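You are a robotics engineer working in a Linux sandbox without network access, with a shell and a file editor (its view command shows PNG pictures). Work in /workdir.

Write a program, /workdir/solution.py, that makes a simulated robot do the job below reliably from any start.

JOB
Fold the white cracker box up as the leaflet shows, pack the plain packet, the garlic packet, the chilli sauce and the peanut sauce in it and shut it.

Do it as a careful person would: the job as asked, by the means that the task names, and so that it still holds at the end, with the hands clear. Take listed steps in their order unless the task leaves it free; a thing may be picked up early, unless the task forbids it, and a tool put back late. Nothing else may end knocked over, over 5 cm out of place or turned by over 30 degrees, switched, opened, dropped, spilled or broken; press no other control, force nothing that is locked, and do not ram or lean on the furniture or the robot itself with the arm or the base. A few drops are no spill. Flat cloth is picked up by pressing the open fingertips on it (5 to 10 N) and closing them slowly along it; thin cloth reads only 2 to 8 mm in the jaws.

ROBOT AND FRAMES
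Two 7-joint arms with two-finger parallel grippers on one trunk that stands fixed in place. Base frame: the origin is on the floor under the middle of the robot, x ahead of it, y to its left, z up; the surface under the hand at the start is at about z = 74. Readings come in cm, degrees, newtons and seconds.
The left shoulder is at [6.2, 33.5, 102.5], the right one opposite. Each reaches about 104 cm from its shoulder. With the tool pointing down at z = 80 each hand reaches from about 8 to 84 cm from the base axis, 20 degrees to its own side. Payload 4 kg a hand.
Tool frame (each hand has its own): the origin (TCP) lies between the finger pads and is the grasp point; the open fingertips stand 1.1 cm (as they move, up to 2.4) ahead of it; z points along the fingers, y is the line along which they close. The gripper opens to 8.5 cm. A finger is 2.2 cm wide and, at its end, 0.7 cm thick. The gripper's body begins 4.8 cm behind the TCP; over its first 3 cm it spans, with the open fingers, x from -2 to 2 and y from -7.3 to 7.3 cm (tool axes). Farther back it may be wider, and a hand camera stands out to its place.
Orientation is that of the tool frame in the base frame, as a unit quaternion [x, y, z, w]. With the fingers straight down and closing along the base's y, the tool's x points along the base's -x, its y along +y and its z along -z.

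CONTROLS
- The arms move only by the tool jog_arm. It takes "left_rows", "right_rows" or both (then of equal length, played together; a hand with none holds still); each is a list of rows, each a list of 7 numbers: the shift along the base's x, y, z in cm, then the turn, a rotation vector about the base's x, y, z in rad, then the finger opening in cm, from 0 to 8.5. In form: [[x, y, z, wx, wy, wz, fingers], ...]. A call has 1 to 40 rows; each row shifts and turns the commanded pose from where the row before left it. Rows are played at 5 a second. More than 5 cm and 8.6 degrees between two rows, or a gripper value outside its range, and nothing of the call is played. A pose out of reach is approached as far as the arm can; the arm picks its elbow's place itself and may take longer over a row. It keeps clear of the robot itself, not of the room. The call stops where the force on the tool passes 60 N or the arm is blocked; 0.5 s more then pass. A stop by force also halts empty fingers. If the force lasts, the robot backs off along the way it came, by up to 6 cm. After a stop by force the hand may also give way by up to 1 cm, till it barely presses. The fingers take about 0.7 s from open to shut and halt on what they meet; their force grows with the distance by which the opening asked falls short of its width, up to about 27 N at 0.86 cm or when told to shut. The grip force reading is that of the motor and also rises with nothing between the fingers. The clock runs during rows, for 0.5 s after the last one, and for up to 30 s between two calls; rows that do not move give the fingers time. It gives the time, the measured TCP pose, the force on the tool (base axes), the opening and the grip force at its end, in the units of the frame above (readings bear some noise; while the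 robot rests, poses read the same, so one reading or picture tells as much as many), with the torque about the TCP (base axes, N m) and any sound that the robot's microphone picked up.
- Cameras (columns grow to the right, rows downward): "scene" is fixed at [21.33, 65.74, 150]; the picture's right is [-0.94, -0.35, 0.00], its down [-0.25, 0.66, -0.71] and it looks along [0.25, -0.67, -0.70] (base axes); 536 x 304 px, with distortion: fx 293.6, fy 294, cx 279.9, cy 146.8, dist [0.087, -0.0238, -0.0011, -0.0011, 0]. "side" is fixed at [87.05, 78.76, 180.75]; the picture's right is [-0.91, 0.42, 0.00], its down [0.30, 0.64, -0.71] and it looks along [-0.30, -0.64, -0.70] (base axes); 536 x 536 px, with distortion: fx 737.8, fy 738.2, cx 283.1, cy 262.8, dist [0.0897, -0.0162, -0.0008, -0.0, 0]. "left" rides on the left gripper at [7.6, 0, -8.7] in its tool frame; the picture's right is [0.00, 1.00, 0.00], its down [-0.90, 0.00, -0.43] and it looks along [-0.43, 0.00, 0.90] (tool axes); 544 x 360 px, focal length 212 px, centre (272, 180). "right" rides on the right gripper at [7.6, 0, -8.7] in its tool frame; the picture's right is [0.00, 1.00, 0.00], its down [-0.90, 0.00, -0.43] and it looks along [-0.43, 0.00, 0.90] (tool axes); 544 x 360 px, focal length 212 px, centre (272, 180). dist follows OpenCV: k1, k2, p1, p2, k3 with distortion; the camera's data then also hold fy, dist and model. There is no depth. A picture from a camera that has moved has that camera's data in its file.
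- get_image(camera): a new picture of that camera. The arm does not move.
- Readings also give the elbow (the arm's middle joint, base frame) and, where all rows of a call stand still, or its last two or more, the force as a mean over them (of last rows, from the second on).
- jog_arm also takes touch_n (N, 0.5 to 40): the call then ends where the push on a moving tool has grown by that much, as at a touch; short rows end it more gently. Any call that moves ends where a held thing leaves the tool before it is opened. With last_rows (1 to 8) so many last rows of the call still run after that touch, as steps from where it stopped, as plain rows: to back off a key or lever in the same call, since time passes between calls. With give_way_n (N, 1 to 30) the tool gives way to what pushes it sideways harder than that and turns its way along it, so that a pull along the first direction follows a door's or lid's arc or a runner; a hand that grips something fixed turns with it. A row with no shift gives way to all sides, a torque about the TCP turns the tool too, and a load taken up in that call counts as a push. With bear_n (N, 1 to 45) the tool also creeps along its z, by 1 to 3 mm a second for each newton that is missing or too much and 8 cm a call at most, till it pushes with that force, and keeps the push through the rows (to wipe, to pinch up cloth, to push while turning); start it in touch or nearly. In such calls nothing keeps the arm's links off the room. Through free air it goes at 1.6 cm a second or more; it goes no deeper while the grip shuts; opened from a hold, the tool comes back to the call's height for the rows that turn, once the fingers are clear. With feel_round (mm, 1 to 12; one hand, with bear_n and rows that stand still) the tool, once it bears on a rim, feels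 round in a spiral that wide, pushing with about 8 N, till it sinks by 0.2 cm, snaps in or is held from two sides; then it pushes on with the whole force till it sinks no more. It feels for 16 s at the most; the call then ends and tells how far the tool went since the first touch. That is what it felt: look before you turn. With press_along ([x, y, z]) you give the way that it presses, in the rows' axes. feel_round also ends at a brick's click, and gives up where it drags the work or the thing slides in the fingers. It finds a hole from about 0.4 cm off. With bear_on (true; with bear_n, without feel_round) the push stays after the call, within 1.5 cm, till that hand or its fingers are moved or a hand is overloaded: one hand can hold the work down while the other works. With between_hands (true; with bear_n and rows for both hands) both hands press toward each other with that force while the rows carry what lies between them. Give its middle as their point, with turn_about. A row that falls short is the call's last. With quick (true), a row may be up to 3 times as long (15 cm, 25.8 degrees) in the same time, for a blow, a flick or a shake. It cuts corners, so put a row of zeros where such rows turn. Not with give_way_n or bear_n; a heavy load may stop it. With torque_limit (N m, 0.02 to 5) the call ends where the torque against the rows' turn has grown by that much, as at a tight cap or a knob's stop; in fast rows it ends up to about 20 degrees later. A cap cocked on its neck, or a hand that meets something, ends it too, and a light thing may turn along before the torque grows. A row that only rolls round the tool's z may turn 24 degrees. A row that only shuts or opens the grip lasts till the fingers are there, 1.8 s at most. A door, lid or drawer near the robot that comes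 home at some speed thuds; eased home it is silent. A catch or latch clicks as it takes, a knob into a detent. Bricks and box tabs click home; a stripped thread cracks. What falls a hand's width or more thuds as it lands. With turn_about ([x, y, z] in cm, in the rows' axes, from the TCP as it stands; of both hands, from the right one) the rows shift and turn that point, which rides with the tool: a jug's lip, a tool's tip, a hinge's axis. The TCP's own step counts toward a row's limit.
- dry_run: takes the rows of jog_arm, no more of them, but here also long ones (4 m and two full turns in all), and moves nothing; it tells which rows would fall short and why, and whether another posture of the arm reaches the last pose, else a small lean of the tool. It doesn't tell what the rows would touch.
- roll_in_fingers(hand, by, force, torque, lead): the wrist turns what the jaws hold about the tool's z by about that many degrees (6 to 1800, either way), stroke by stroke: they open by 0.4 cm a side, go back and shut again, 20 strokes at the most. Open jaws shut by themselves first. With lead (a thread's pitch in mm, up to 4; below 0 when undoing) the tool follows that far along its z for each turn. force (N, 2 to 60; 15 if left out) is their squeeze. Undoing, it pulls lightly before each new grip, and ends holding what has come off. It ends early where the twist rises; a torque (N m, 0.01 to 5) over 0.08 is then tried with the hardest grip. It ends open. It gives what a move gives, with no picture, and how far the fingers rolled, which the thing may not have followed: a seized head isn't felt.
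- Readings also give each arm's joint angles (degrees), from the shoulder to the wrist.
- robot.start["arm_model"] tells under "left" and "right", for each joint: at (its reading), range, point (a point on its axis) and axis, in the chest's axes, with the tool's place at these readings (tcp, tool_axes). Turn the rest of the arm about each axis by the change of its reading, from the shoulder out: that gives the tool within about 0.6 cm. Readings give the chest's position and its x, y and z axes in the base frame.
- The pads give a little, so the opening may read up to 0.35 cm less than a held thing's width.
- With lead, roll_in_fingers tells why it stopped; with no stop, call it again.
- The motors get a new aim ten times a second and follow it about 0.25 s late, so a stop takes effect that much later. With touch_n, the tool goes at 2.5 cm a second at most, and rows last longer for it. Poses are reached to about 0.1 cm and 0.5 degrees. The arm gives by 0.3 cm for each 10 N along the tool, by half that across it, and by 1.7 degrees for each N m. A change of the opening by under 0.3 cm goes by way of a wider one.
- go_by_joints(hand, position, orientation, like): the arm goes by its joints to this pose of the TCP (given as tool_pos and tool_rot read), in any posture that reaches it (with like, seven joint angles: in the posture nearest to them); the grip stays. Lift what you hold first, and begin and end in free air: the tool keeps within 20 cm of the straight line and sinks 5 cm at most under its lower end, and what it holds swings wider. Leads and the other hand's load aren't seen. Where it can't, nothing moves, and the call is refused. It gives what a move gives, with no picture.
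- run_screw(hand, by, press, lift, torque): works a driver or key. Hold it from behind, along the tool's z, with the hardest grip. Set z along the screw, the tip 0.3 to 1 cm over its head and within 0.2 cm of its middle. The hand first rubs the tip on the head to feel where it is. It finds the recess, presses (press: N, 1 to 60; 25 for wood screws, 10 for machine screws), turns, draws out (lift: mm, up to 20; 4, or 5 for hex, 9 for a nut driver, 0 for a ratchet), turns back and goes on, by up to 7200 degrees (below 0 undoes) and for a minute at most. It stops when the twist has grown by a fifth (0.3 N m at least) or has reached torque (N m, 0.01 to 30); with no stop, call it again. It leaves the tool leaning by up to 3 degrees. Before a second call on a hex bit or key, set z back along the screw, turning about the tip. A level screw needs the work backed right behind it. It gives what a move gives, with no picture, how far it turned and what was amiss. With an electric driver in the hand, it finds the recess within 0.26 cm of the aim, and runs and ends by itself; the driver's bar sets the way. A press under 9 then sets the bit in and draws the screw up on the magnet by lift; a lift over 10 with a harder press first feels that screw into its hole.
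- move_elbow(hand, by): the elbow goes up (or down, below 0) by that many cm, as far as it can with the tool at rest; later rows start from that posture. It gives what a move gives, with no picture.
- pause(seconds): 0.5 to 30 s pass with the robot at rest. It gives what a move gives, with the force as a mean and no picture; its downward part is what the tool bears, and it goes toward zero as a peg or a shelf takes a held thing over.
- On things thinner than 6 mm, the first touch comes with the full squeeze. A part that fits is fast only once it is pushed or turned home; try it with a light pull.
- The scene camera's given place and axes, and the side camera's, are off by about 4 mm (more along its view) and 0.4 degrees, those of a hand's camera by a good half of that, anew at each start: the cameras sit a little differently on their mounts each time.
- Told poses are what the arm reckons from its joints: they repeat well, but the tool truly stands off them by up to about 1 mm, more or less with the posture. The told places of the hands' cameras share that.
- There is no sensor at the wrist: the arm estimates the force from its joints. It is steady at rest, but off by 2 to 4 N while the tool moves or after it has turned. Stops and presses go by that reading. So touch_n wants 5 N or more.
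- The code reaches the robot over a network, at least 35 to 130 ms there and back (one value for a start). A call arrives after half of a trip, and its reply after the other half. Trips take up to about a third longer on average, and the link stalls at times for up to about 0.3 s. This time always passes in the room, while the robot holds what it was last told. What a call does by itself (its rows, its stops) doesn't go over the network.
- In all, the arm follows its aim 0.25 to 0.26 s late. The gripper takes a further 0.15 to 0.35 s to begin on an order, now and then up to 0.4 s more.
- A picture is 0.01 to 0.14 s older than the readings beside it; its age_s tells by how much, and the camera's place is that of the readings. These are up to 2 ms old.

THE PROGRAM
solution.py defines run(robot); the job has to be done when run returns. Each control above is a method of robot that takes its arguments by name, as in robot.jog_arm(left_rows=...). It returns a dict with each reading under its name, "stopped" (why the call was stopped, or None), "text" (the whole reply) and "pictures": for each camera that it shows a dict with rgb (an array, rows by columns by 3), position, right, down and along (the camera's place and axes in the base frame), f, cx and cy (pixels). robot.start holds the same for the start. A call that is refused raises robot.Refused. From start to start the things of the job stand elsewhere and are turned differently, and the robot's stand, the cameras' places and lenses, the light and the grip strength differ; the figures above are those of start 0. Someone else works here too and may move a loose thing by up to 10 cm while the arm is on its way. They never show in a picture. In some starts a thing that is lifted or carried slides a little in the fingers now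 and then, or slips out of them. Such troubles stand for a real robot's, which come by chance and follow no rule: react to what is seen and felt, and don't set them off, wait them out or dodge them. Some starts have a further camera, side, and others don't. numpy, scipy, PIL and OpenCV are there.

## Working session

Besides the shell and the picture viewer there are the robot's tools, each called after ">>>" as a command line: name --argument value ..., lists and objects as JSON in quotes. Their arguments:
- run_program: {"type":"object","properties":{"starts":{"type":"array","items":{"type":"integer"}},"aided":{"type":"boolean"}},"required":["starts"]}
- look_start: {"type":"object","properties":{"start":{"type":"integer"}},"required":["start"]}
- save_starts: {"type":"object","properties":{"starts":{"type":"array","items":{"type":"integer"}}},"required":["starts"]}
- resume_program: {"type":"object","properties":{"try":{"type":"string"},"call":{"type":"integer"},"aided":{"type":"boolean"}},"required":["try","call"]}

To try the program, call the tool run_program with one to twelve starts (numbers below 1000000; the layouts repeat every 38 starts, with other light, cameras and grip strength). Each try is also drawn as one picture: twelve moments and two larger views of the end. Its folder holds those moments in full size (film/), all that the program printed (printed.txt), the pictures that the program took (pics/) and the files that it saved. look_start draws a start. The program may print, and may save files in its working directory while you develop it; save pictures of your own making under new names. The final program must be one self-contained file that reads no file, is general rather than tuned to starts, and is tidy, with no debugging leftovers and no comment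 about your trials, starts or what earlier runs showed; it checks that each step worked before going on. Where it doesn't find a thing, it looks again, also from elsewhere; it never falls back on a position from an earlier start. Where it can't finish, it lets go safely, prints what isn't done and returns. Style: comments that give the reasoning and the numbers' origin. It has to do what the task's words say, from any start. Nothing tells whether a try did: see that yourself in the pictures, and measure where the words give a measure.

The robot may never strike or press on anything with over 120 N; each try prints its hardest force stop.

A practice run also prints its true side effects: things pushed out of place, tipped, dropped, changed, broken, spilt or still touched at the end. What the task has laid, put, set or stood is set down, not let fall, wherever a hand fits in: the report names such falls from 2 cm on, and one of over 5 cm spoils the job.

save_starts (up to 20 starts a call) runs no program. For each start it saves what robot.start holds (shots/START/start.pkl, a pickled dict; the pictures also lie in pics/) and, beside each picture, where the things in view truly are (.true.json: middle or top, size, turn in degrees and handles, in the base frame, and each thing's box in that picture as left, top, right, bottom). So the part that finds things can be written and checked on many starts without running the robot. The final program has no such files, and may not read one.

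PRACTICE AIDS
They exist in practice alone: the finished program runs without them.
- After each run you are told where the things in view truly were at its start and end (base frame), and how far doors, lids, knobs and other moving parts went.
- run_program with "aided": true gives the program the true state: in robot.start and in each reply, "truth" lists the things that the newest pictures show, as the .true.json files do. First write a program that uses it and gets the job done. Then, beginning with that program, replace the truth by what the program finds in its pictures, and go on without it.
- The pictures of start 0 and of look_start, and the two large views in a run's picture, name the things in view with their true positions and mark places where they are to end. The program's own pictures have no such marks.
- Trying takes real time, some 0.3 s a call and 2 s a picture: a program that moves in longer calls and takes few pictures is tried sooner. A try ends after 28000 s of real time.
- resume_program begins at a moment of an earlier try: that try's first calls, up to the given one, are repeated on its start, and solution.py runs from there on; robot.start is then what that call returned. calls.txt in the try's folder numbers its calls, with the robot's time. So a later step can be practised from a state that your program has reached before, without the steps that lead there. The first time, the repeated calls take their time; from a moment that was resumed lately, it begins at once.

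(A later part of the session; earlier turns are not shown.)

>>> run_program --starts '[1331,1391,1432,1471,1510,1549,1588,1627,1666,1705,1744,1783]' --aided true

```text
start 1331: the program ran to its end; ended at 921 s after 400 calls; force stops 0; side effects: none; picture: runs/093_start1331/film.png
truly, at the start (base frame, cm): white cracker box middle [53.1, 47.2, 74.1], turned 47.0 degrees; plain packet middle [59.7, 15.2, 75.7], turned 112.0 degrees; white cracker box inside top [53.0, 47.3, 74.3], turned 47.0 degrees; garlic packet middle [66.6, 23.0, 75.7], turned 159.0 degrees; chilli sauce middle [75.0, 29.6, 75.7], turned 59.0 degrees; peanut sauce middle [86.5, 25.0, 75.7], turned 102.0 degrees; white cracker box back wall middle [45.4, 54.5, 74.1], turned to -0.0 degrees (shut 90.0, open 0.0); white cracker box right back ear middle [53.7, 63.2, 74.1], turned to 0.0 degrees (shut 90.0, open 0.0); white cracker box lid middle [38.1, 61.4, 74.1], turned to 0.0 degrees (shut 90.0, open 0.0); white cracker box right lid wing middle [45.5, 69.6, 74.1], turned to 0.0 degrees (shut 90.0, open 0.0); white cracker box right side middle [61.4, 56.0, 74.1], turned to 0.0 degrees (shut 90.0, open 0.0); white cracker box left back ear middle [37.2, 45.7, 74.1], turned to 0.0 degrees (shut 90.0, open 0.0); white cracker box left lid wing middle [30.3, 53.6, 74.1], turned to 0.0 degrees (shut 90.0, open 0.0); white cracker box left side middle [44.8, 38.4, 74.1], turned to 0.0 degrees (shut 90.0, open 0.0); white cracker box lid flap middle [31.1, 68.0, 74.1], turned to 0.0 degrees (shut 90.0, open 0.0); white cracker box front wall middle [60.8, 39.9, 74.1], turned to -0.0 degrees (shut 90.0, open 0.0)
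truly, at the end (base frame, cm): white cracker box middle [46.1, 33.8, 74.1], turned -12.0 degrees; plain packet middle [44.7, 38.7, 76.0], turned 167.0 degrees; white cracker box inside top [46.2, 34.0, 74.3], turned -12.0 degrees; garlic packet middle [43.1, 31.8, 76.0], turned 168.0 degrees; chilli sauce middle [52.2, 36.3, 76.0], turned 62.0 degrees; peanut sauce middle [50.7, 29.8, 76.0], turned 120.0 degrees; white cracker box left front ear middle [37.9, 27.6, 76.6], turned to 89.6 degrees (shut 90.0, open 0.0); white cracker box wall top middle [44.5, 26.1, 78.9], turned to 91.8 degrees (shut 90.0, open 0.0); white cracker box left lid wing middle [37.5, 36.1, 77.1], turned to 98.9 degrees (shut 90.0, open 0.0); white cracker box left side middle [36.7, 35.8, 76.6], turned to 89.9 degrees (shut 90.0, open 0.0); white cracker box lid flap middle [44.7, 26.9, 77.0], turned to 87.2 degrees (shut 90.0, open 0.0); white cracker box front wall middle [44.4, 25.8, 76.6], turned to 89.4 degrees (shut 90.0, open 0.0); white cracker box inner wall middle [44.6, 26.5, 76.6], turned to 87.4 degrees (shut 90.0, open 0.0); white cracker box lid middle [46.3, 34.5, 79.0], turned to 92.4 degrees (shut 90.0, open 0.0); white cracker box back wall middle [47.9, 41.9, 76.6], turned to 87.4 degrees (shut 90.0, open 0.0); white cracker box left back ear middle [41.0, 42.9, 76.5], turned to 89.4 degrees (shut 90.0, open 0.0)
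truly, parts that move: white cracker box back wall turns from 90 (shut) to 0 (open) degrees: -0 at the start, -0.6 to 90.5 on the way, 87.4 at the end; white cracker box right back ear turns from 90 (shut) to 0 (open) degrees: 0 at the start, -78.9 to 151.1 on the way, 89.4 at the end; white cracker box lid turns from 90 (shut) to 0 (open) degrees: 0 at the start, -2.1 to 92.4 on the way, 92.4 at the end; white cracker box right lid wing turns from 90 (shut) to 0 (open) degrees: 0 at the start, 0 to 172 on the way, 101 at the end; white cracker box right side turns from 90 (shut) to 0 (open) degrees: 0 at the start, 0 to 161.1 on the way, 89.9 at the end; white cracker box left back ear turns from 90 (shut) to 0 (open) degrees: 0 at the start, -78.8 to 148.9 on the way, 89.4 at the end; white cracker box left lid wing turns from 90 (shut) to 0 (open) degrees: 0 at the start, 0 to 172 on the way, 98.9 at the end; white cracker box left side turns from 90 (shut) to 0 (open) degrees: 0 at the start, 0 to 161.1 on the way, 89.9 at the end

start 1391: the program ran to its end; ended at 764 s after 361 calls; force stops 0; side effects: none; picture: runs/093_start1391/film.png
truly, at the start (base frame, cm): white cracker box middle [43.7, 5.4, 74.1], turned -5.0 degrees; plain packet middle [28.8, -19.1, 75.7], turned 5.0 degrees; white cracker box inside top [43.7, 5.6, 74.3], turned -5.0 degrees; garlic packet middle [41.4, -31.0, 75.7], turned 9.0 degrees; chilli sauce middle [50.0, -20.5, 75.7], turned 101.0 degrees; peanut sauce middle [56.9, -33.3, 75.7], turned -54.0 degrees; white cracker box right side middle [55.7, 4.4, 74.1], turned to 0.0 degrees (shut 90.0, open 0.0); white cracker box front wall middle [42.8, -5.1, 74.1], turned to -0.0 degrees (shut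 90.0, open 0.0); white cracker box back wall middle [44.5, 16.0, 74.1], turned to -0.0 degrees (shut 90.0, open 0.0); white cracker box wall top middle [42.6, -7.8, 74.1], turned to -0.0 degrees (shut 90.0, open 0.0); white cracker box left side middle [31.6, 6.4, 74.1], turned to 0.0 degrees (shut 90.0, open 0.0); white cracker box right front ear middle [54.8, -6.3, 74.1], turned to -0.0 degrees (shut 90.0, open 0.0); white cracker box right back ear middle [56.5, 14.9, 74.1], turned to 0.0 degrees (shut 90.0, open 0.0); white cracker box inner wall middle [42.4, -10.5, 74.1], turned to 0.0 degrees (shut 90.0, open 0.0); white cracker box left front ear middle [30.8, -4.3, 74.1], turned to -0.0 degrees (shut 90.0, open 0.0); white cracker box left back ear middle [32.5, 16.9, 74.1], turned to 0.0 degrees (shut 90.0, open 0.0)
truly, at the end (base frame, cm): white cracker box middle [47.9, -5.6, 74.1], turned -1.0 degrees; plain packet middle [45.3, -1.4, 76.0], turned 0.0 degrees; white cracker box inside top [47.9, -5.4, 74.3], turned -1.0 degrees; garlic packet middle [45.3, -8.2, 76.0], turned 0.0 degrees; chilli sauce middle [53.1, -1.6, 76.0], turned 98.0 degrees; peanut sauce middle [53.0, -8.3, 76.0], turned -54.0 degrees; white cracker box left lid wing middle [39.1, -5.1, 77.1], turned to 99.8 degrees (shut 90.0, open 0.0); white cracker box left side middle [38.3, -5.4, 76.6], turned to 90.0 degrees (shut 90.0, open 0.0); white cracker box left front ear middle [41.1, -13.3, 76.6], turned to 89.6 degrees (shut 90.0, open 0.0); white cracker box wall top middle [47.8, -13.4, 78.9], turned to 92.6 degrees (shut 90.0, open 0.0); white cracker box lid middle [47.9, -4.9, 78.9], turned to 92.8 degrees (shut 90.0, open 0.0); white cracker box lid flap middle [47.8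, -12.6, 76.9], turned to 86.8 degrees (shut 90.0, open 0.0); white cracker box left back ear middle [41.1, 2.4, 76.5], turned to 89.4 degrees (shut 90.0, open 0.0); white cracker box inner wall middle [47.8, -13.1, 76.6], turned to 86.6 degrees (shut 90.0, open 0.0); white cracker box front wall middle [47.8, -13.8, 76.6], turned to 89.4 degrees (shut 90.0, open 0.0); white cracker box back wall middle [48.0, 2.7, 76.6], turned to 87.4 degrees (shut 90.0, open 0.0)
truly, parts that move: white cracker box right side turns from 90 (shut) to 0 (open) degrees: 0 at the start, 0 to 161.3 on the way, 90 at the end; white cracker box front wall turns from 90 (shut) to 0 (open) degrees: -0 at the start, -0 to 90.7 on the way, 89.4 at the end; white cracker box back wall turns from 90 (shut) to 0 (open) degrees: -0 at the start, -0.2 to 90.5 on the way, 87.4 at the end; white cracker box wall top turns from 90 (shut) to 0 (open) degrees: -0 at the start, -0 to 98.3 on the way, 92.6 at the end; white cracker box left side turns from 90 (shut) to 0 (open) degrees: 0 at the start, 0 to 161.2 on the way, 90 at the end; white cracker box right front ear turns from 90 (shut) to 0 (open) degrees: -0 at the start, -78.9 to 146.9 on the way, 89.6 at the end; white cracker box right back ear turns from 90 (shut) to 0 (open) degrees: 0 at the start, -78.9 to 152.6 on the way, 88.3 at the end; white cracker box inner wall turns from 90 (shut) to 0 (open) degrees: 0 at the start, 0 to 108.3 on the way, 86.6 at the end

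start 1432: the program ran to its end; ended at 822 s after 379 calls; force stops 0; side effects: none; picture: runs/093_start1432/film.png
truly, at the start (base frame, cm): white cracker box middle [50.4, -8.0, 74.1], turned -10.0 degrees; plain packet middle [41.6, -43.0, 75.7], turned -68.0 degrees; white cracker box inside top [50.4, -7.8, 74.3], turned -10.0 degrees; garlic packet middle [52.7, -37.5, 75.7], turned -66.0 degrees; chilli sauce middle [42.8, -32.7, 75.7], turned -94.0 degrees; peanut sauce middle [68.7, -44.4, 75.7], turned 56.0 degrees; white cracker box left side middle [38.5, -5.9, 74.1], turned to 0.0 degrees (shut 90.0, open 0.0); white cracker box left front ear middle [36.6, -16.4, 74.1], turned to -0.0 degrees (shut 90.0, open 0.0); white cracker box inner wall middle [47.5, -23.8, 74.1], turned to 0.0 degrees (shut 90.0, open 0.0); white cracker box left back ear middle [40.4, 4.5, 74.1], turned to 0.0 degrees (shut 90.0, open 0.0); white cracker box wall top middle [48.0, -21.1, 74.1], turned to -0.0 degrees (shut 90.0, open 0.0); white cracker box front wall middle [48.5, -18.4, 74.1], turned to -0.0 degrees (shut 90.0, open 0.0); white cracker box back wall middle [52.3, 2.4, 74.1], turned to -0.0 degrees (shut 90.0, open 0.0); white cracker box left lid wing middle [43.2, 14.6, 74.1], turned to 0.0 degrees (shut 90.0, open 0.0); white cracker box lid middle [54.1, 12.3, 74.1], turned to 0.0 degrees (shut 90.0, open 0.0); white cracker box right side middle [62.3, -10.2, 74.1], turned to 0.0 degrees (shut 90.0, open 0.0)
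truly, at the end (base frame, cm): white cracker box middle [45.9, -13.1, 74.1], turned 0.0 degrees; plain packet middle [43.1, -9.2, 76.0], turned -179.0 degrees; white cracker box inside top [45.9, -12.9, 74.3], turned 0.0 degrees; garlic packet middle [43.2, -15.9, 76.0], turned 1.0 degrees; chilli sauce middle [51.1, -9.3, 76.0], turned -97.0 degrees; peanut sauce middle [51.1, -15.5, 76.0], turned 57.0 degrees; white cracker box left lid wing middle [37.0, -12.8, 77.2], turned to 98.7 degrees (shut 90.0, open 0.0); white cracker box left side middle [36.3, -13.2, 76.6], turned to 90.4 degrees (shut 90.0, open 0.0); white cracker box left front ear middle [39.3, -21.0, 76.5], turned to 89.6 degrees (shut 90.0, open 0.0); white cracker box wall top middle [46.0, -20.9, 78.9], turned to 92.1 degrees (shut 90.0, open 0.0); white cracker box lid middle [45.9, -12.4, 79.0], turned to 92.1 degrees (shut 90.0, open 0.0); white cracker box lid flap middle [46.0, -20.1, 77.1], turned to 87.4 degrees (shut 90.0, open 0.0); white cracker box left back ear middle [38.9, -5.3, 76.5], turned to 89.4 degrees (shut 90.0, open 0.0); white cracker box inner wall middle [46.0, -20.6, 76.6], turned to 87.1 degrees (shut 90.0, open 0.0); white cracker box front wall middle [46.0, -21.3, 76.6], turned to 89.4 degrees (shut 90.0, open 0.0); white cracker box back wall middle [45.8, -4.8, 76.6], turned to 87.4 degrees (shut 90.0, open 0.0)
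truly, parts that move: white cracker box left side turns from 90 (shut) to 0 (open) degrees: 0 at the start, 0 to 161.2 on the way, 90.4 at the end; white cracker box left front ear turns from 90 (shut) to 0 (open) degrees: -0 at the start, -78.9 to 140.7 on the way, 89.6 at the end; white cracker box inner wall turns from 90 (shut) to 0 (open) degrees: 0 at the start, 0 to 108.9 on the way, 87.1 at the end; white cracker box left back ear turns from 90 (shut) to 0 (open) degrees: 0 at the start, -78.9 to 153.3 on the way, 89.4 at the end; white cracker box wall top turns from 90 (shut) to 0 (open) degrees: -0 at the start, -0 to 98.1 on the way, 92.1 at the end; white cracker box front wall turns from 90 (shut) to 0 (open) degrees: -0 at the start, -0 to 91.4 on the way, 89.4 at the end; white cracker box back wall turns from 90 (shut) to 0 (open) degrees: -0 at the start, -0.3 to 90.5 on the way, 87.4 at the end; white cracker box left lid wing turns from 90 (shut) to 0 (open) degrees: 0 at the start, 0 to 172 on the way, 98.7 at the end

start 1471: the program ran to its end; ended at 785 s after 373 calls; force stops 0; side effects: none; picture: runs/093_start1471/film.png
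truly, at the start (base frame, cm): white cracker box middle [50.1, -0.7, 74.1], turned 7.0 degrees; plain packet middle [44.4, -38.0, 75.7], turned 167.0 degrees; white cracker box inside top [50.0, -0.6, 74.3], turned 7.0 degrees; garlic packet middle [57.0, -31.8, 75.7], turned -82.0 degrees; chilli sauce middle [45.0, -28.3, 75.7], turned -146.0 degrees; peanut sauce middle [67.0, -33.8, 75.7], turned -116.0 degrees; white cracker box left side middle [38.1, -2.1, 74.1], turned to 0.0 degrees (shut 90.0, open 0.0); white cracker box left back ear middle [36.9, 8.3, 74.1], turned to 0.0 degrees (shut 90.0, open 0.0); white cracker box left front ear middle [39.3, -12.8, 74.1], turned to -0.0 degrees (shut 90.0, open 0.0); white cracker box back wall middle [48.8, 9.8, 74.1], turned to -0.0 degrees (shut 90.0, open 0.0); white cracker box front wall middle [51.3, -11.2, 74.1], turned to -0.0 degrees (shut 90.0, open 0.0); white cracker box wall top middle [51.6, -14.0, 74.1], turned to -0.0 degrees (shut 90.0, open 0.0); white cracker box inner wall middle [51.9, -16.6, 74.1], turned to 0.0 degrees (shut 90.0, open 0.0); white cracker box left lid wing middle [36.6, 18.8, 74.1], turned to 0.0 degrees (shut 90.0, open 0.0); white cracker box lid middle [47.6, 19.8, 74.1], turned to 0.0 degrees (shut 90.0, open 0.0); white cracker box right side middle [62.0, 0.7, 74.1], turned to 0.0 degrees (shut 90.0, open 0.0)
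truly, at the end (base frame, cm): white cracker box middle [48.6, -5.2, 74.1], turned -1.0 degrees; plain packet middle [45.8, -1.2, 76.0], turned 179.0 degrees; white cracker box inside top [48.6, -5.0, 74.3], turned -1.0 degrees; garlic packet middle [45.7, -8.0, 76.0], turned 0.0 degrees; chilli sauce middle [53.9, -1.5, 76.0], turned 174.0 degrees; peanut sauce middle [53.8, -8.2, 76.0], turned -117.0 degrees; white cracker box left lid wing middle [39.7, -4.7, 77.4], turned to 99.0 degrees (shut 90.0, open 0.0); white cracker box left side middle [38.9, -5.1, 76.6], turned to 90.0 degrees (shut 90.0, open 0.0); white cracker box left front ear middle [41.8, -12.9, 76.6], turned to 89.6 degrees (shut 90.0, open 0.0); white cracker box wall top middle [48.5, -13.0, 78.9], turned to 92.3 degrees (shut 90.0, open 0.0); white cracker box lid middle [48.6, -4.4, 79.2], turned to 90.8 degrees (shut 90.0, open 0.0); white cracker box lid flap middle [48.5, -12.2, 77.5], turned to 88.4 degrees (shut 90.0, open 0.0); white cracker box inner wall middle [48.5, -12.6, 76.6], turned to 86.8 degrees (shut 90.0, open 0.0); white cracker box left back ear middle [41.7, 2.8, 76.5], turned to 89.4 degrees (shut 90.0, open 0.0); white cracker box front wall middle [48.5, -13.3, 76.6], turned to 89.4 degrees (shut 90.0, open 0.0); white cracker box back wall middle [48.7, 3.1, 76.6], turned to 87.3 degrees (shut 90.0, open 0.0)
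truly, parts that move: white cracker box left side turns from 90 (shut) to 0 (open) degrees: 0 at the start, 0 to 161.2 on the way, 90 at the end; white cracker box left back ear turns from 90 (shut) to 0 (open) degrees: 0 at the start, -78.8 to 156.7 on the way, 89.4 at the end; white cracker box left front ear turns from 90 (shut) to 0 (open) degrees: -0 at the start, -78.9 to 144.7 on the way, 89.6 at the end; white cracker box back wall turns from 90 (shut) to 0 (open) degrees: -0 at the start, -0.2 to 90.5 on the way, 87.3 at the end; white cracker box front wall turns from 90 (shut) to 0 (open) degrees: -0 at the start, -0 to 90.7 on the way, 89.4 at the end; white cracker box wall top turns from 90 (shut) to 0 (open) degrees: -0 at the start, -0 to 97.5 on the way, 92.3 at the end; white cracker box inner wall turns from 90 (shut) to 0 (open) degrees: 0 at the start, 0 to 108.6 on the way, 86.8 at the end; white cracker box left lid wing turns from 90 (shut) to 0 (open) degrees: 0 at the start, 0 to 172 on the way, 99 at the end

start 1510: the program ran to its end; ended at 786 s after 361 calls; force stops 0; side effects: none; picture: runs/093_start1510/film.png
truly, at the start (base frame, cm): white cracker box middle [47.3, -9.0, 74.1], turned -25.0 degrees; plain packet middle [39.1, -40.4, 75.7], turned -121.0 degrees; white cracker box inside top [47.4, -8.9, 74.3], turned -25.0 degrees; garlic packet middle [71.3, -36.4, 75.7], turned -177.0 degrees; chilli sauce middle [51.9, -37.4, 75.7], turned 162.0 degrees; peanut sauce middle [63.1, -44.2, 75.7], turned 154.0 degrees; white cracker box left side middle [36.3, -4.0, 74.1], turned to 0.0 degrees (shut 90.0, open 0.0); white cracker box left back ear middle [40.7, 5.5, 74.1], turned to 0.0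 degrees (shut 90.0, open 0.0); white cracker box inner wall middle [40.7, -23.6, 74.1], turned to 0.0 degrees (shut 90.0, open 0.0); white cracker box wall top middle [41.8, -21.1, 74.1], turned to -0.0 degrees (shut 90.0, open 0.0); white cracker box front wall middle [42.9, -18.7, 74.1], turned to -0.0 degrees (shut 90.0, open 0.0); white cracker box back wall middle [51.7, 0.6, 74.1], turned to -0.0 degrees (shut 90.0, open 0.0); white cracker box left front ear middle [31.9, -13.8, 74.1], turned to -0.0 degrees (shut 90.0, open 0.0); white cracker box left lid wing middle [46.0, 14.6, 74.1], turned to 0.0 degrees (shut 90.0, open 0.0); white cracker box lid middle [55.9, 9.7, 74.1], turned to 0.0 degrees (shut 90.0, open 0.0); white cracker box right front ear middle [53.8, -23.8, 74.1], turned to -0.0 degrees (shut 90.0, open 0.0)
truly, at the end (base frame, cm): white cracker box middle [48.8, -4.3, 74.1], turned -6.0 degrees; plain packet middle [46.7, 0.2, 76.0], turned 174.0 degrees; white cracker box inside top [48.8, -4.1, 74.3], turned -6.0 degrees; garlic packet middle [46.2, -6.7, 76.0], turned 173.0 degrees; chilli sauce middle [54.7, -1.2, 76.0], turned -145.0 degrees; peanut sauce middle [53.4, -7.7, 76.0], turned -123.0 degrees; white cracker box left lid wing middle [40.0, -3.0, 77.2], turned to 99.4 degrees (shut 90.0, open 0.0); white cracker box left side middle [39.2, -3.3, 76.6], turned to 90.0 degrees (shut 90.0, open 0.0); white cracker box left front ear middle [41.3, -11.4, 76.6], turned to 89.6 degrees (shut 90.0, open 0.0); white cracker box wall top middle [48.0, -12.1, 78.9], turned to 94.0 degrees (shut 90.0, open 0.0); white cracker box lid middle [48.9, -3.6, 79.0], turned to 92.0 degrees (shut 90.0, open 0.0); white cracker box lid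 flap middle [48.0, -11.3, 77.1], turned to 87.5 degrees (shut 90.0, open 0.0); white cracker box left back ear middle [42.8, 4.2, 76.5], turned to 89.4 degrees (shut 90.0, open 0.0); white cracker box inner wall middle [48.0, -11.7, 76.5], turned to 85.2 degrees (shut 90.0, open 0.0); white cracker box front wall middle [47.9, -12.5, 76.6], turned to 89.4 degrees (shut 90.0, open 0.0); white cracker box back wall middle [49.7, 3.9, 76.6], turned to 87.4 degrees (shut 90.0, open 0.0)
truly, parts that move: white cracker box left side turns from 90 (shut) to 0 (open) degrees: 0 at the start, 0 to 161.2 on the way, 90 at the end; white cracker box left back ear turns from 90 (shut) to 0 (open) degrees: 0 at the start, -78.8 to 151.9 on the way, 89.4 at the end; white cracker box inner wall turns from 90 (shut) to 0 (open) degrees: 0 at the start, 0 to 108.5 on the way, 85.2 at the end; white cracker box wall top turns from 90 (shut) to 0 (open) degrees: -0 at the start, -0 to 98 on the way, 94 at the end; white cracker box front wall turns from 90 (shut) to 0 (open) degrees: -0 at the start, -0 to 90.7 on the way, 89.4 at the end; white cracker box back wall turns from 90 (shut) to 0 (open) degrees: -0 at the start, -0.2 to 90.5 on the way, 87.4 at the end; white cracker box left front ear turns from 90 (shut) to 0 (open) degrees: -0 at the start, -78.9 to 143.4 on the way, 89.6 at the end; white cracker box left lid wing turns from 90 (shut) to 0 (open) degrees: 0 at the start, 0 to 172 on the way, 99.4 at the end

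start 1549: the program ran to its end; ended at 771 s after 364 calls; force stops 0; side effects: none; picture: runs/093_start1549/film.png
truly, at the start (base frame, cm): white cracker box middle [58.9, -0.3, 74.1], turned 6.0 degrees; plain packet middle [53.1, -29.9, 75.7], turned -146.0 degrees; white cracker box inside top [58.8, -0.1, 74.3], turned 6.0 degrees; garlic packet middle [40.2, -35.3, 75.7], turned 6.0 degrees; chilli sauce middle [63.2, -29.4, 75.7], turned 12.0 degrees; peanut sauce middle [67.1, -41.7, 75.7], turned -23.0 degrees; white cracker box left side middle [46.9, -1.6, 74.1], turned to 0.0 degrees (shut 90.0, open 0.0); white cracker box left back ear middle [45.8, 8.9, 74.1], turned to 0.0 degrees (shut 90.0, open 0.0); white cracker box left front ear middle [48.0, -12.2, 74.1], turned to -0.0 degrees (shut 90.0, open 0.0); white cracker box left lid wing middle [45.6, 19.4, 74.1], turned to 0.0 degrees (shut 90.0, open 0.0); white cracker box back wall middle [57.7, 10.2, 74.1], turned to -0.0 degrees (shut 90.0, open 0.0); white cracker box front wall middle [60.0, -10.8, 74.1], turned to -0.0 degrees (shut 90.0, open 0.0); white cracker box wall top middle [60.3, -13.5, 74.1], turned to -0.0 degrees (shut 90.0, open 0.0); white cracker box lid middle [56.7, 20.2, 74.1], turned to 0.0 degrees (shut 90.0, open 0.0); white cracker box inner wall middle [60.6, -16.2, 74.1], turned to 0.0 degrees (shut 90.0, open 0.0); slotted post middle [38.5, 39.2, 82.0], turned -90.0 degrees
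truly, at the end (base frame, cm): white cracker box middle [50.4, -4.3, 74.1], turned 0.0 degrees; plain packet middle [47.6, -0.5, 76.0], turned -180.0 degrees; white cracker box inside top [50.4, -4.2, 74.3], turned 0.0 degrees; garlic packet middle [47.8, -7.2, 76.0], turned 0.0 degrees; chilli sauce middle [55.6, -0.7, 76.0], turned 11.0 degrees; peanut sauce middle [55.6, -7.0, 76.0], turned -68.0 degrees; white cracker box left lid wing middle [41.5, -3.9, 77.1], turned to 98.9 degrees (shut 90.0, open 0.0); white cracker box left side middle [40.7, -4.3, 76.6], turned to 90.0 degrees (shut 90.0, open 0.0); white cracker box left front ear middle [43.7, -12.2, 76.6], turned to 89.6 degrees (shut 90.0, open 0.0); white cracker box wall top middle [50.4, -12.2, 78.9], turned to 92.3 degrees (shut 90.0, open 0.0); white cracker box lid middle [50.4, -3.6, 78.9], turned to 92.6 degrees (shut 90.0, open 0.0); white cracker box lid flap middle [50.4, -11.4, 77.0], turned to 87.0 degrees (shut 90.0, open 0.0); white cracker box left back ear middle [43.4, 3.5, 76.5], turned to 89.4 degrees (shut 90.0, open 0.0); white cracker box inner wall middle [50.4, -11.8, 76.6], turned to 86.9 degrees (shut 90.0, open 0.0); white cracker box front wall middle [50.4, -12.5, 76.6], turned to 89.4 degrees (shut 90.0, open 0.0); white cracker box back wall middle [50.4, 3.9, 76.6], turned to 87.4 degrees (shut 90.0, open 0.0)
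truly, parts that move: white cracker box left side turns from 90 (shut) to 0 (open) degrees: 0 at the start, 0 to 161.3 on the way, 90 at the end; white cracker box left back ear turns from 90 (shut) to 0 (open) degrees: 0 at the start, -78.9 to 155.8 on the way, 89.4 at the end; white cracker box left front ear turns from 90 (shut) to 0 (open) degrees: -0 at the start, -78.9 to 143.4 on the way, 89.6 at the end; white cracker box left lid wing turns from 90 (shut) to 0 (open) degrees: 0 at the start, 0 to 172 on the way, 98.9 at the end; white cracker box back wall turns from 90 (shut) to 0 (open) degrees: -0 at the start, -0.2 to 90.5 on the way, 87.4 at the end; white cracker box front wall turns from 90 (shut) to 0 (open) degrees: -0 at the start, -0 to 90.9 on the way, 89.4 at the end; white cracker box wall top turns from 90 (shut) to 0 (open) degrees: -0 at the start, -0 to 98.5 on the way, 92.3 at the end; white cracker box lid turns from 90 (shut) to 0 (open) degrees: 0 at the start, -1.8 to 92.6 on the way, 92.6 at the end

start 1588: the program ran to its end; ended at 753 s after 360 calls; force stops 0; side effects: none; picture: runs/093_start1588/film.png
truly, at the start (base frame, cm): white cracker box middle [45.7, -0.4, 74.1], turned 3.0 degrees; plain packet middle [33.5, -27.4, 75.7], turned 96.0 degrees; white cracker box inside top [45.7, -0.2, 74.3], turned 3.0 degrees; garlic packet middle [52.8, -41.5, 75.7], turned -48.0 degrees; chilli sauce middle [62.3, -30.4, 75.7], turned 153.0 degrees; peanut sauce middle [46.5, -30.2, 75.7], turned -31.0 degrees; white cracker box back wall middle [45.1, 10.2, 74.1], turned to -0.0 degrees (shut 90.0, open 0.0); white cracker box right side middle [57.8, 0.3, 74.1], turned to 0.0 degrees (shut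 90.0, open 0.0); white cracker box left side middle [33.7, -1.0, 74.1], turned to 0.0 degrees (shut 90.0, open 0.0); white cracker box front wall middle [46.3, -10.9, 74.1], turned to -0.0 degrees (shut 90.0, open 0.0); white cracker box right back ear middle [57.2, 10.8, 74.1], turned to 0.0 degrees (shut 90.0, open 0.0); white cracker box left back ear middle [33.1, 9.5, 74.1], turned to 0.0 degrees (shut 90.0, open 0.0); white cracker box wall top middle [46.5, -13.7, 74.1], turned to -0.0 degrees (shut 90.0, open 0.0); white cracker box right front ear middle [58.4, -10.4, 74.1], turned to -0.0 degrees (shut 90.0, open 0.0); white cracker box lid middle [44.6, 20.2, 74.1], turned to 0.0 degrees (shut 90.0, open 0.0); white cracker box left front ear middle [34.3, -11.8, 74.1], turned to -0.0 degrees (shut 90.0, open 0.0)
truly, at the end (base frame, cm): white cracker box middle [44.9, -8.3, 74.1], turned 1.0 degrees; plain packet middle [42.2, -4.2, 76.0], turned 180.0 degrees; white cracker box inside top [44.9, -8.2, 74.3], turned 1.0 degrees; garlic packet middle [42.3, -11.0, 76.0], turned 1.0 degrees; chilli sauce middle [49.9, -4.3, 76.0], turned 154.0 degrees; peanut sauce middle [50.1, -11.1, 76.0], turned -30.0 degrees; white cracker box left lid wing middle [36.0, -8.0, 77.1], turned to 98.8 degrees (shut 90.0, open 0.0); white cracker box left side middle [35.2, -8.4, 76.6], turned to 90.1 degrees (shut 90.0, open 0.0); white cracker box left front ear middle [38.2, -16.2, 76.5], turned to 89.6 degrees (shut 90.0, open 0.0); white cracker box wall top middle [45.0, -16.2, 78.9], turned to 92.7 degrees (shut 90.0, open 0.0); white cracker box lid middle [44.9, -7.6, 78.9], turned to 92.9 degrees (shut 90.0, open 0.0); white cracker box lid flap middle [45.0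, -15.3, 76.9], turned to 86.8 degrees (shut 90.0, open 0.0); white cracker box left back ear middle [37.8, -0.6, 76.5], turned to 89.4 degrees (shut 90.0, open 0.0); white cracker box inner wall middle [45.0, -15.8, 76.6], turned to 86.4 degrees (shut 90.0, open 0.0); white cracker box front wall middle [45.0, -16.5, 76.6], turned to 89.4 degrees (shut 90.0, open 0.0); white cracker box back wall middle [44.8, -0.1, 76.6], turned to 87.4 degrees (shut 90.0, open 0.0)
truly, parts that move: white cracker box back wall turns from 90 (shut) to 0 (open) degrees: -0 at the start, -0.2 to 90.5 on the way, 87.4 at the end; white cracker box right side turns from 90 (shut) to 0 (open) degrees: 0 at the start, 0 to 161.3 on the way, 90.1 at the end; white cracker box left side turns from 90 (shut) to 0 (open) degrees: 0 at the start, 0 to 161.4 on the way, 90.1 at the end; white cracker box front wall turns from 90 (shut) to 0 (open) degrees: -0 at the start, -0 to 90.9 on the way, 89.4 at the end; white cracker box right back ear turns from 90 (shut) to 0 (open) degrees: 0 at the start, -78.9 to 154 on the way, 89 at the end; white cracker box left back ear turns from 90 (shut) to 0 (open) degrees: 0 at the start, -78.9 to 153.4 on the way, 89.4 at the end; white cracker box wall top turns from 90 (shut) to 0 (open) degrees: -0 at the start, -0 to 97.6 on the way, 92.7 at the end; white cracker box right front ear turns from 90 (shut) to 0 (open) degrees: -0 at the start, -78.9 to 145.9 on the way, 89.6 at the end

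start 1627: the program ran to its end; ended at 769 s after 386 calls; force stops 0; side effects: none; picture: runs/093_start1627/film.png
truly, at the start (base frame, cm): white cracker box middle [44.4, -3.7, 74.1], turned 8.0 degrees; plain packet middle [41.7, -40.8, 75.7], turned -51.0 degrees; white cracker box inside top [44.4, -3.5, 74.3], turned 8.0 degrees; garlic packet middle [43.2, -27.9, 75.7], turned -163.0 degrees; chilli sauce middle [53.1, -37.1, 75.7], turned 158.0 degrees; peanut sauce middle [63.8, -26.2, 75.7], turned -53.0 degrees; white cracker box left side middle [32.5, -5.4, 74.1], turned to 0.0 degrees (shut 90.0, open 0.0); white cracker box left back ear middle [31.1, 5.1, 74.1], turned to 0.0 degrees (shut 90.0, open 0.0); white cracker box back wall middle [43.0, 6.8, 74.1], turned to -0.0 degrees (shut 90.0, open 0.0); white cracker box left front ear middle [34.0, -16.0, 74.1], turned to -0.0 degrees (shut 90.0, open 0.0); white cracker box front wall middle [45.9, -14.1, 74.1], turned to -0.0 degrees (shut 90.0, open 0.0); white cracker box wall top middle [46.3, -16.9, 74.1], turned to -0.0 degrees (shut 90.0, open 0.0); white cracker box right side middle [56.4, -2.0, 74.1], turned to 0.0 degrees (shut 90.0, open 0.0); white cracker box left lid wing middle [30.6, 15.5, 74.1], turned to 0.0 degrees (shut 90.0, open 0.0); white cracker box inner wall middle [46.7, -19.5, 74.1], turned to -0.0 degrees (shut 90.0, open 0.0); white cracker box lid middle [41.6, 16.8, 74.1], turned to 0.0 degrees (shut 90.0, open 0.0)
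truly, at the end (base frame, cm): white cracker box middle [49.9, -3.7, 74.1], turned -4.0 degrees; plain packet middle [47.5, 0.5, 76.0], turned -3.0 degrees; white cracker box inside top [49.9, -3.6, 74.3], turned -4.0 degrees; garlic packet middle [47.2, -6.3, 76.0], turned 176.0 degrees; chilli sauce middle [55.4, -0.4, 76.0], turned -159.0 degrees; peanut sauce middle [54.8, -6.9, 76.0], turned -58.0 degrees; white cracker box left lid wing middle [41.1, -2.7, 77.1], turned to 99.4 degrees (shut 90.0, open 0.0); white cracker box left side middle [40.3, -3.0, 76.6], turned to 89.9 degrees (shut 90.0, open 0.0); white cracker box left front ear middle [42.6, -11.0, 76.6], turned to 89.6 degrees (shut 90.0, open 0.0); white cracker box wall top middle [49.3, -11.6, 78.9], turned to 92.1 degrees (shut 90.0, open 0.0); white cracker box lid middle [50.0, -3.0, 78.9], turned to 92.6 degrees (shut 90.0, open 0.0); white cracker box lid flap middle [49.4, -10.7, 77.0], turned to 87.0 degrees (shut 90.0, open 0.0); white cracker box left back ear middle [43.6, 4.6, 76.5], turned to 89.4 degrees (shut 90.0, open 0.0); white cracker box inner wall middle [49.4, -11.2, 76.6], turned to 87.0 degrees (shut 90.0, open 0.0); white cracker box front wall middle [49.3, -11.9, 76.6], turned to 89.4 degrees (shut 90.0, open 0.0); white cracker box back wall middle [50.5, 4.5, 76.6], turned to 87.4 degrees (shut 90.0, open 0.0)
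truly, parts that move: white cracker box left side turns from 90 (shut) to 0 (open) degrees: 0 at the start, 0 to 161.2 on the way, 89.9 at the end; white cracker box left back ear turns from 90 (shut) to 0 (open) degrees: 0 at the start, -78.9 to 154.7 on the way, 89.4 at the end; white cracker box back wall turns from 90 (shut) to 0 (open) degrees: -0 at the start, -0.2 to 90.5 on the way, 87.4 at the end; white cracker box left front ear turns from 90 (shut) to 0 (open) degrees: -0 at the start, -78.9 to 145.6 on the way, 89.6 at the end; white cracker box front wall turns from 90 (shut) to 0 (open) degrees: -0 at the start, -0 to 90.7 on the way, 89.4 at the end; white cracker box wall top turns from 90 (shut) to 0 (open) degrees: -0 at the start, -0 to 97.5 on the way, 92.1 at the end; white cracker box right side turns from 90 (shut) to 0 (open) degrees: 0 at the start, 0 to 161.2 on the way, 89.9 at the end; white cracker box left lid wing turns from 90 (shut) to 0 (open) degrees: 0 at the start, 0 to 172 on the way, 99.4 at the end

start 1666: the program ran to its end; ended at 764 s after 359 calls; force stops 0; side effects: none; picture: runs/093_start1666/film.png
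truly, at the start (base frame, cm): white cracker box middle [52.8, -9.6, 74.1], turned -17.0 degrees; plain packet middle [38.8, -36.3, 75.7], turned -11.0 degrees; white cracker box inside top [52.8, -9.5, 74.3], turned -17.0 degrees; garlic packet middle [49.6, -39.2, 75.7], turned -83.0 degrees; chilli sauce middle [67.3, -33.2, 75.7], turned -55.0 degrees; peanut sauce middle [61.1, -42.1, 75.7], turned -126.0 degrees; white cracker box left side middle [41.2, -6.1, 74.1], turned to 0.0 degrees (shut 90.0, open 0.0); white cracker box left back ear middle [44.4, 4.0, 74.1], turned to 0.0 degrees (shut 90.0, open 0.0); white cracker box left front ear middle [38.1, -16.3, 74.1], turned to 0.0 degrees (shut 90.0, open 0.0); white cracker box back wall middle [55.9, 0.5, 74.1], turned to 0.0 degrees (shut 90.0, open 0.0); white cracker box front wall middle [49.6, -19.7, 74.1], turned to -0.0 degrees (shut 90.0, open 0.0); white cracker box left lid wing middle [48.4, 13.6, 74.1], turned to 0.0 degrees (shut 90.0, open 0.0); white cracker box wall top middle [48.8, -22.3, 74.2], turned to -0.0 degrees (shut 90.0, open 0.0); white cracker box inner wall middle [48.0, -24.9, 74.2], turned to 0.0 degrees (shut 90.0, open 0.0); white cracker box lid middle [58.9, 10.1, 74.1], turned to -0.0 degrees (shut 90.0, open 0.0); white cracker box right side middle [64.3, -13.2, 74.1], turned to 0.0 degrees (shut 90.0, open 0.0)
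truly, at the end (base frame, cm): white cracker box middle [49.2, -4.9, 74.1], turned -5.0 degrees; plain packet middle [46.7, -0.5, 76.0], turned -6.0 degrees; white cracker box inside top [49.2, -4.7, 74.3], turned -5.0 degrees; garlic packet middle [46.5, -7.3, 76.0], turned -5.0 degrees; chilli sauce middle [54.8, -1.5, 76.0], turned -60.0 degrees; peanut sauce middle [53.9, -7.9, 76.0], turned -176.0 degrees; white cracker box left lid wing middle [40.4, -3.7, 77.1], turned to 99.8 degrees (shut 90.0, open 0.0); white cracker box left side middle [39.6, -4.0, 76.6], turned to 90.1 degrees (shut 90.0, open 0.0); white cracker box left front ear middle [41.8, -12.1, 76.5], turned to 89.6 degrees (shut 90.0, open 0.0); white cracker box wall top middle [48.5, -12.7, 78.9], turned to 92.8 degrees (shut 90.0, open 0.0); white cracker box lid middle [49.3, -4.2, 78.9], turned to 92.9 degrees (shut 90.0, open 0.0); white cracker box lid flap middle [48.6, -11.9, 76.9], turned to 86.8 degrees (shut 90.0, open 0.0); white cracker box inner wall middle [48.5, -12.4, 76.6], turned to 86.4 degrees (shut 90.0, open 0.0); white cracker box left back ear middle [43.0, 3.5, 76.5], turned to 89.4 degrees (shut 90.0, open 0.0); white cracker box front wall middle [48.4, -13.1, 76.6], turned to 89.4 degrees (shut 90.0, open 0.0); white cracker box back wall middle [50.0, 3.3, 76.6], turned to 87.4 degrees (shut 90.0, open 0.0)
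truly, parts that move: white cracker box left side turns from 90 (shut) to 0 (open) degrees: 0 at the start, 0 to 161.1 on the way, 90.1 at the end; white cracker box left back ear turns from 90 (shut) to 0 (open) degrees: 0 at the start, -78.8 to 150.4 on the way, 89.4 at the end; white cracker box left front ear turns from 90 (shut) to 0 (open) degrees: 0 at the start, -78.9 to 140.4 on the way, 89.6 at the end; white cracker box back wall turns from 90 (shut) to 0 (open) degrees: 0 at the start, -0.2 to 90.5 on the way, 87.4 at the end; white cracker box front wall turns from 90 (shut) to 0 (open) degrees: -0 at the start, -0 to 91.1 on the way, 89.4 at the end; white cracker box left lid wing turns from 90 (shut) to 0 (open) degrees: 0 at the start, 0 to 172 on the way, 99.8 at the end; white cracker box wall top turns from 90 (shut) to 0 (open) degrees: -0 at the start, -0 to 98.5 on the way, 92.8 at the end; white cracker box inner wall turns from 90 (shut) to 0 (open) degrees: 0 at the start, 0 to 108.6 on the way, 86.4 at the end

start 1705: the program ran to its end; ended at 766 s after 367 calls; force stops 0; side effects: none; picture: runs/093_start1705/film.png
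truly, at the start (base frame, cm): white cracker box middle [63.6, -1.2, 74.1], turned -4.0 degrees; plain packet middle [58.3, -31.2, 75.7], turned 25.0 degrees; white cracker box inside top [63.6, -1.0, 74.3], turned -4.0 degrees; garlic packet middle [70.8, -42.7, 75.7], turned 38.0 degrees; chilli sauce middle [73.8, -32.2, 75.7], turned -125.0 degrees; peanut sauce middle [76.2, -22.9, 75.7], turned 109.0 degrees; white cracker box left back ear middle [52.3, 10.1, 74.1], turned to 0.0 degrees (shut 90.0, open 0.0); white cracker box left side middle [51.6, -0.4, 74.1], turned to 0.0 degrees (shut 90.0, open 0.0); white cracker box left lid wing middle [54.0, 20.4, 74.1], turned to 0.0 degrees (shut 90.0, open 0.0); white cracker box left front ear middle [50.8, -11.1, 74.1], turned to -0.0 degrees (shut 90.0, open 0.0); white cracker box back wall middle [64.3, 9.3, 74.1], turned to -0.0 degrees (shut 90.0, open 0.0); white cracker box lid middle [65.0, 19.4, 74.1], turned to 0.0 degrees (shut 90.0, open 0.0); white cracker box front wall middle [62.9, -11.8, 74.1], turned to -0.0 degrees (shut 90.0, open 0.0); white cracker box wall top middle [62.7, -14.5, 74.1], turned to -0.0 degrees (shut 90.0, open 0.0); white cracker box inner wall middle [62.5, -17.2, 74.1], turned to 0.0 degrees (shut 90.0, open 0.0); slotted post middle [48.5, 39.2, 82.0], turned -90.0 degrees
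truly, at the end (base frame, cm): white cracker box middle [49.4, -3.8, 74.1], turned -3.0 degrees; plain packet middle [46.9, 0.4, 76.0], turned -3.0 degrees; white cracker box inside top [49.4, -3.6, 74.3], turned -3.0 degrees; garlic packet middle [46.6, -6.1, 76.0], turned -2.0 degrees; chilli sauce middle [54.6, 0.1, 76.0], turned -128.0 degrees; peanut sauce middle [54.6, -6.7, 76.0], turned 107.0 degrees; white cracker box left lid wing middle [40.5, -3.0, 77.1], turned to 99.5 degrees (shut 90.0, open 0.0); white cracker box left side middle [39.7, -3.4, 76.6], turned to 89.9 degrees (shut 90.0, open 0.0); white cracker box left front ear middle [42.3, -11.3, 76.6], turned to 89.6 degrees (shut 90.0, open 0.0); white cracker box wall top middle [49.0, -11.7, 78.9], turned to 92.4 degrees (shut 90.0, open 0.0); white cracker box lid middle [49.4, -3.1, 79.0], turned to 92.5 degrees (shut 90.0, open 0.0); white cracker box lid flap middle [49.0, -10.8, 77.0], turned to 87.1 degrees (shut 90.0, open 0.0); white cracker box left back ear middle [42.8, 4.3, 76.5], turned to 89.4 degrees (shut 90.0, open 0.0); white cracker box inner wall middle [49.0, -11.3, 76.6], turned to 86.7 degrees (shut 90.0, open 0.0); white cracker box front wall middle [49.0, -12.0, 76.6], turned to 89.4 degrees (shut 90.0, open 0.0); white cracker box back wall middle [49.7, 4.5, 76.6], turned to 87.4 degrees (shut 90.0, open 0.0)
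truly, parts that move: white cracker box left back ear turns from 90 (shut) to 0 (open) degrees: 0 at the start, -78.9 to 153.7 on the way, 89.4 at the end; white cracker box left side turns from 90 (shut) to 0 (open) degrees: 0 at the start, 0 to 161.2 on the way, 89.9 at the end; white cracker box left lid wing turns from 90 (shut) to 0 (open) degrees: 0 at the start, -0.1 to 172 on the way, 99.5 at the end; white cracker box left front ear turns from 90 (shut) to 0 (open) degrees: -0 at the start, -78.9 to 144.1 on the way, 89.6 at the end; white cracker box back wall turns from 90 (shut) to 0 (open) degrees: -0 at the start, -0.2 to 90.5 on the way, 87.4 at the end; white cracker box lid turns from 90 (shut) to 0 (open) degrees: 0 at the start, -8.3 to 92.5 on the way, 92.5 at the end; white cracker box front wall turns from 90 (shut) to 0 (open) degrees: -0 at the start, -0 to 90.9 on the way, 89.4 at the end; white cracker box wall top turns from 90 (shut) to 0 (open) degrees: -0 at the start, -0 to 96.5 on the way, 92.4 at the end

start 1744: the program ran to its end; ended at 804 s after 369 calls; force stops 0; side effects: none; picture: runs/093_start1744/film.png
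truly, at the start (base frame, cm): white cracker box middle [63.6, 4.0, 74.1], turned -4.0 degrees; plain packet middle [54.3, -26.9, 75.7], turned -41.0 degrees; white cracker box inside top [63.6, 4.1, 74.3], turned -4.0 degrees; garlic packet middle [49.8, -43.7, 75.7], turned 159.0 degrees; chilli sauce middle [74.2, -45.0, 75.7], turned -92.0 degrees; peanut sauce middle [64.1, -41.2, 75.7], turned -84.0 degrees; white cracker box left side middle [51.5, 4.7, 74.1], turned to 0.0 degrees (shut 90.0, open 0.0); white cracker box left front ear middle [50.9, -6.0, 74.1], turned to -0.0 degrees (shut 90.0, open 0.0); white cracker box left back ear middle [52.2, 15.2, 74.1], turned to 0.0 degrees (shut 90.0, open 0.0); white cracker box front wall middle [62.9, -6.6, 74.1], turned to -0.0 degrees (shut 90.0, open 0.0); white cracker box back wall middle [64.2, 14.5, 74.1], turned to -0.0 degrees (shut 90.0, open 0.0); white cracker box wall top middle [62.7, -9.3, 74.1], turned to -0.0 degrees (shut 90.0, open 0.0); white cracker box inner wall middle [62.5, -12.0, 74.1], turned to 0.0 degrees (shut 90.0, open 0.0); white cracker box right side middle [75.6, 3.2, 74.1], turned to 0.0 degrees (shut 90.0, open 0.0); white cracker box left lid wing middle [53.9, 25.6, 74.1], turned to 0.0 degrees (shut 90.0, open 0.0); white cracker box lid middle [64.9, 24.5, 74.1], turned to 0.0 degrees (shut 90.0, open 0.0)
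truly, at the end (base frame, cm): white cracker box middle [50.4, -6.5, 74.1], turned 0.0 degrees; plain packet middle [47.4, -2.4, 76.0], turned -1.0 degrees; white cracker box inside top [50.4, -6.4, 74.3], turned 0.0 degrees; garlic packet middle [47.7, -9.4, 76.0], turned -179.0 degrees; chilli sauce middle [55.5, -3.1, 76.0], turned -2.0 degrees; peanut sauce middle [55.5, -9.4, 76.0], turned -81.0 degrees; white cracker box left lid wing middle [41.5, -6.1, 77.2], turned to 99.1 degrees (shut 90.0, open 0.0); white cracker box left side middle [40.8, -6.5, 76.6], turned to 89.9 degrees (shut 90.0, open 0.0); white cracker box left front ear middle [43.7, -14.4, 76.6], turned to 89.6 degrees (shut 90.0, open 0.0); white cracker box wall top middle [50.4, -14.4, 78.9], turned to 92.1 degrees (shut 90.0, open 0.0); white cracker box lid middle [50.4, -5.8, 79.0], turned to 92.1 degrees (shut 90.0, open 0.0); white cracker box lid flap middle [50.4, -13.6, 77.1], turned to 87.5 degrees (shut 90.0, open 0.0); white cracker box inner wall middle [50.4, -14.0, 76.6], turned to 87.1 degrees (shut 90.0, open 0.0); white cracker box left back ear middle [43.5, 1.3, 76.5], turned to 89.5 degrees (shut 90.0, open 0.0); white cracker box front wall middle [50.4, -14.7, 76.6], turned to 89.4 degrees (shut 90.0, open 0.0); white cracker box back wall middle [50.4, 1.7, 76.6], turned to 87.4 degrees (shut 90.0, open 0.0)
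truly, parts that move: white cracker box left side turns from 90 (shut) to 0 (open) degrees: 0 at the start, 0 to 161.4 on the way, 89.9 at the end; white cracker box left front ear turns from 90 (shut) to 0 (open) degrees: -0 at the start, -78.9 to 143.4 on the way, 89.6 at the end; white cracker box left back ear turns from 90 (shut) to 0 (open) degrees: 0 at the start, -78.8 to 156.6 on the way, 89.5 at the end; white cracker box front wall turns from 90 (shut) to 0 (open) degrees: -0 at the start, -0 to 90.7 on the way, 89.4 at the end; white cracker box back wall turns from 90 (shut) to 0 (open) degrees: -0 at the start, -0.2 to 90.5 on the way, 87.4 at the end; white cracker box wall top turns from 90 (shut) to 0 (open) degrees: -0 at the start, -0 to 98.2 on the way, 92.1 at the end; white cracker box inner wall turns from 90 (shut) to 0 (open) degrees: 0 at the start, 0 to 108.9 on the way, 87.1 at the end; white cracker box right side turns from 90 (shut) to 0 (open) degrees: 0 at the start, 0 to 161.3 on the way, 90 at the end

start 1783: the program ran to its end; ended at 787 s after 360 calls; force stops 0; side effects: none; picture: runs/093_start1783/film.png
truly, at the start (base frame, cm): white cracker box middle [53.0, -10.1, 74.1], turned 20.0 degrees; plain packet middle [41.0, -31.1, 75.7], turned 30.0 degrees; white cracker box inside top [53.0, -9.9, 74.3], turned 20.0 degrees; garlic packet middle [60.0, -44.2, 75.7], turned -31.0 degrees; chilli sauce middle [65.1, -33.5, 75.7], turned -119.0 degrees; peanut sauce middle [74.7, -36.2, 75.7], turned 44.0 degrees; white cracker box left back ear middle [38.1, -4.2, 74.1], turned to 0.0 degrees (shut 90.0, open 0.0); white cracker box left lid wing middle [35.6, 5.9, 74.1], turned to 0.0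 degrees (shut 90.0, open 0.0); white cracker box left side middle [41.7, -14.1, 74.1], turned to 0.0 degrees (shut 90.0, open 0.0); white cracker box back wall middle [49.5, -0.1, 74.1], turned to -0.0 degrees (shut 90.0, open 0.0); white cracker box lid middle [46.1, 9.4, 74.1], turned to -0.0 degrees (shut 90.0, open 0.0); white cracker box lid flap middle [42.8, 18.4, 74.1], turned to 0.0 degrees (shut 90.0, open 0.0); white cracker box left front ear middle [45.3, -24.2, 74.1], turned to -0.0 degrees (shut 90.0, open 0.0); white cracker box right back ear middle [60.8, 3.9, 74.1], turned to 0.0 degrees (shut 90.0, open 0.0); white cracker box right lid wing middle [56.4, 13.4, 74.1], turned to 0.0 degrees (shut 90.0, open 0.0); white cracker box front wall middle [56.6, -20.0, 74.1], turned to -0.0 degrees (shut 90.0, open 0.0)
truly, at the end (base frame, cm): white cracker box middle [47.2, -7.9, 74.1], turned 0.0 degrees; plain packet middle [44.3, -3.5, 76.0], turned 0.0 degrees; white cracker box inside top [47.2, -7.8, 74.3], turned 0.0 degrees; garlic packet middle [44.5, -10.5, 76.0], turned 1.0 degrees; chilli sauce middle [52.2, -4.2, 76.0], turned -120.0 degrees; peanut sauce middle [52.1, -10.8, 76.0], turned 43.0 degrees; white cracker box left lid wing middle [38.3, -7.5, 77.2], turned to 98.4 degrees (shut 90.0, open 0.0); white cracker box left side middle [37.6, -7.9, 76.6], turned to 89.9 degrees (shut 90.0, open 0.0); white cracker box left front ear middle [40.4, -15.7, 76.6], turned to 89.6 degrees (shut 90.0, open 0.0); white cracker box wall top middle [47.2, -15.8, 78.9], turned to 94.0 degrees (shut 90.0, open 0.0); white cracker box lid middle [47.2, -7.2, 79.0], turned to 92.2 degrees (shut 90.0, open 0.0); white cracker box lid flap middle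 [47.2, -14.9, 77.1], turned to 87.3 degrees (shut 90.0, open 0.0); white cracker box left back ear middle [40.3, 0.0, 76.5], turned to 89.5 degrees (shut 90.0, open 0.0); white cracker box inner wall middle [47.2, -15.4, 76.5], turned to 85.2 degrees (shut 90.0, open 0.0); white cracker box front wall middle [47.2, -16.1, 76.6], turned to 89.4 degrees (shut 90.0, open 0.0); white cracker box back wall middle [47.3, 0.3, 76.6], turned to 87.4 degrees (shut 90.0, open 0.0)
truly, parts that move: white cracker box left back ear turns from 90 (shut) to 0 (open) degrees: 0 at the start, -78.9 to 155.7 on the way, 89.5 at the end; white cracker box left lid wing turns from 90 (shut) to 0 (open) degrees: 0 at the start, 0 to 172 on the way, 98.4 at the end; white cracker box left side turns from 90 (shut) to 0 (open) degrees: 0 at the start, 0 to 161.3 on the way, 89.9 at the end; white cracker box back wall turns from 90 (shut) to 0 (open) degrees: -0 at the start, -0.3 to 90.5 on the way, 87.4 at the end; white cracker box lid turns from 90 (shut) to 0 (open) degrees: -0 at the start, -4.8 to 92.2 on the way, 92.2 at the end; white cracker box lid flap turns from 90 (shut) to 0 (open) degrees: 0 at the start, 0 to 144.5 on the way, 87.3 at the end; white cracker box left front ear turns from 90 (shut) to 0 (open) degrees: -0 at the start, -78.8 to 146.6 on the way, 89.6 at the end; white cracker box right back ear turns from 90 (shut) to 0 (open) degrees: 0 at the start, -78.8 to 147.9 on the way, 84.7 at the end
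```

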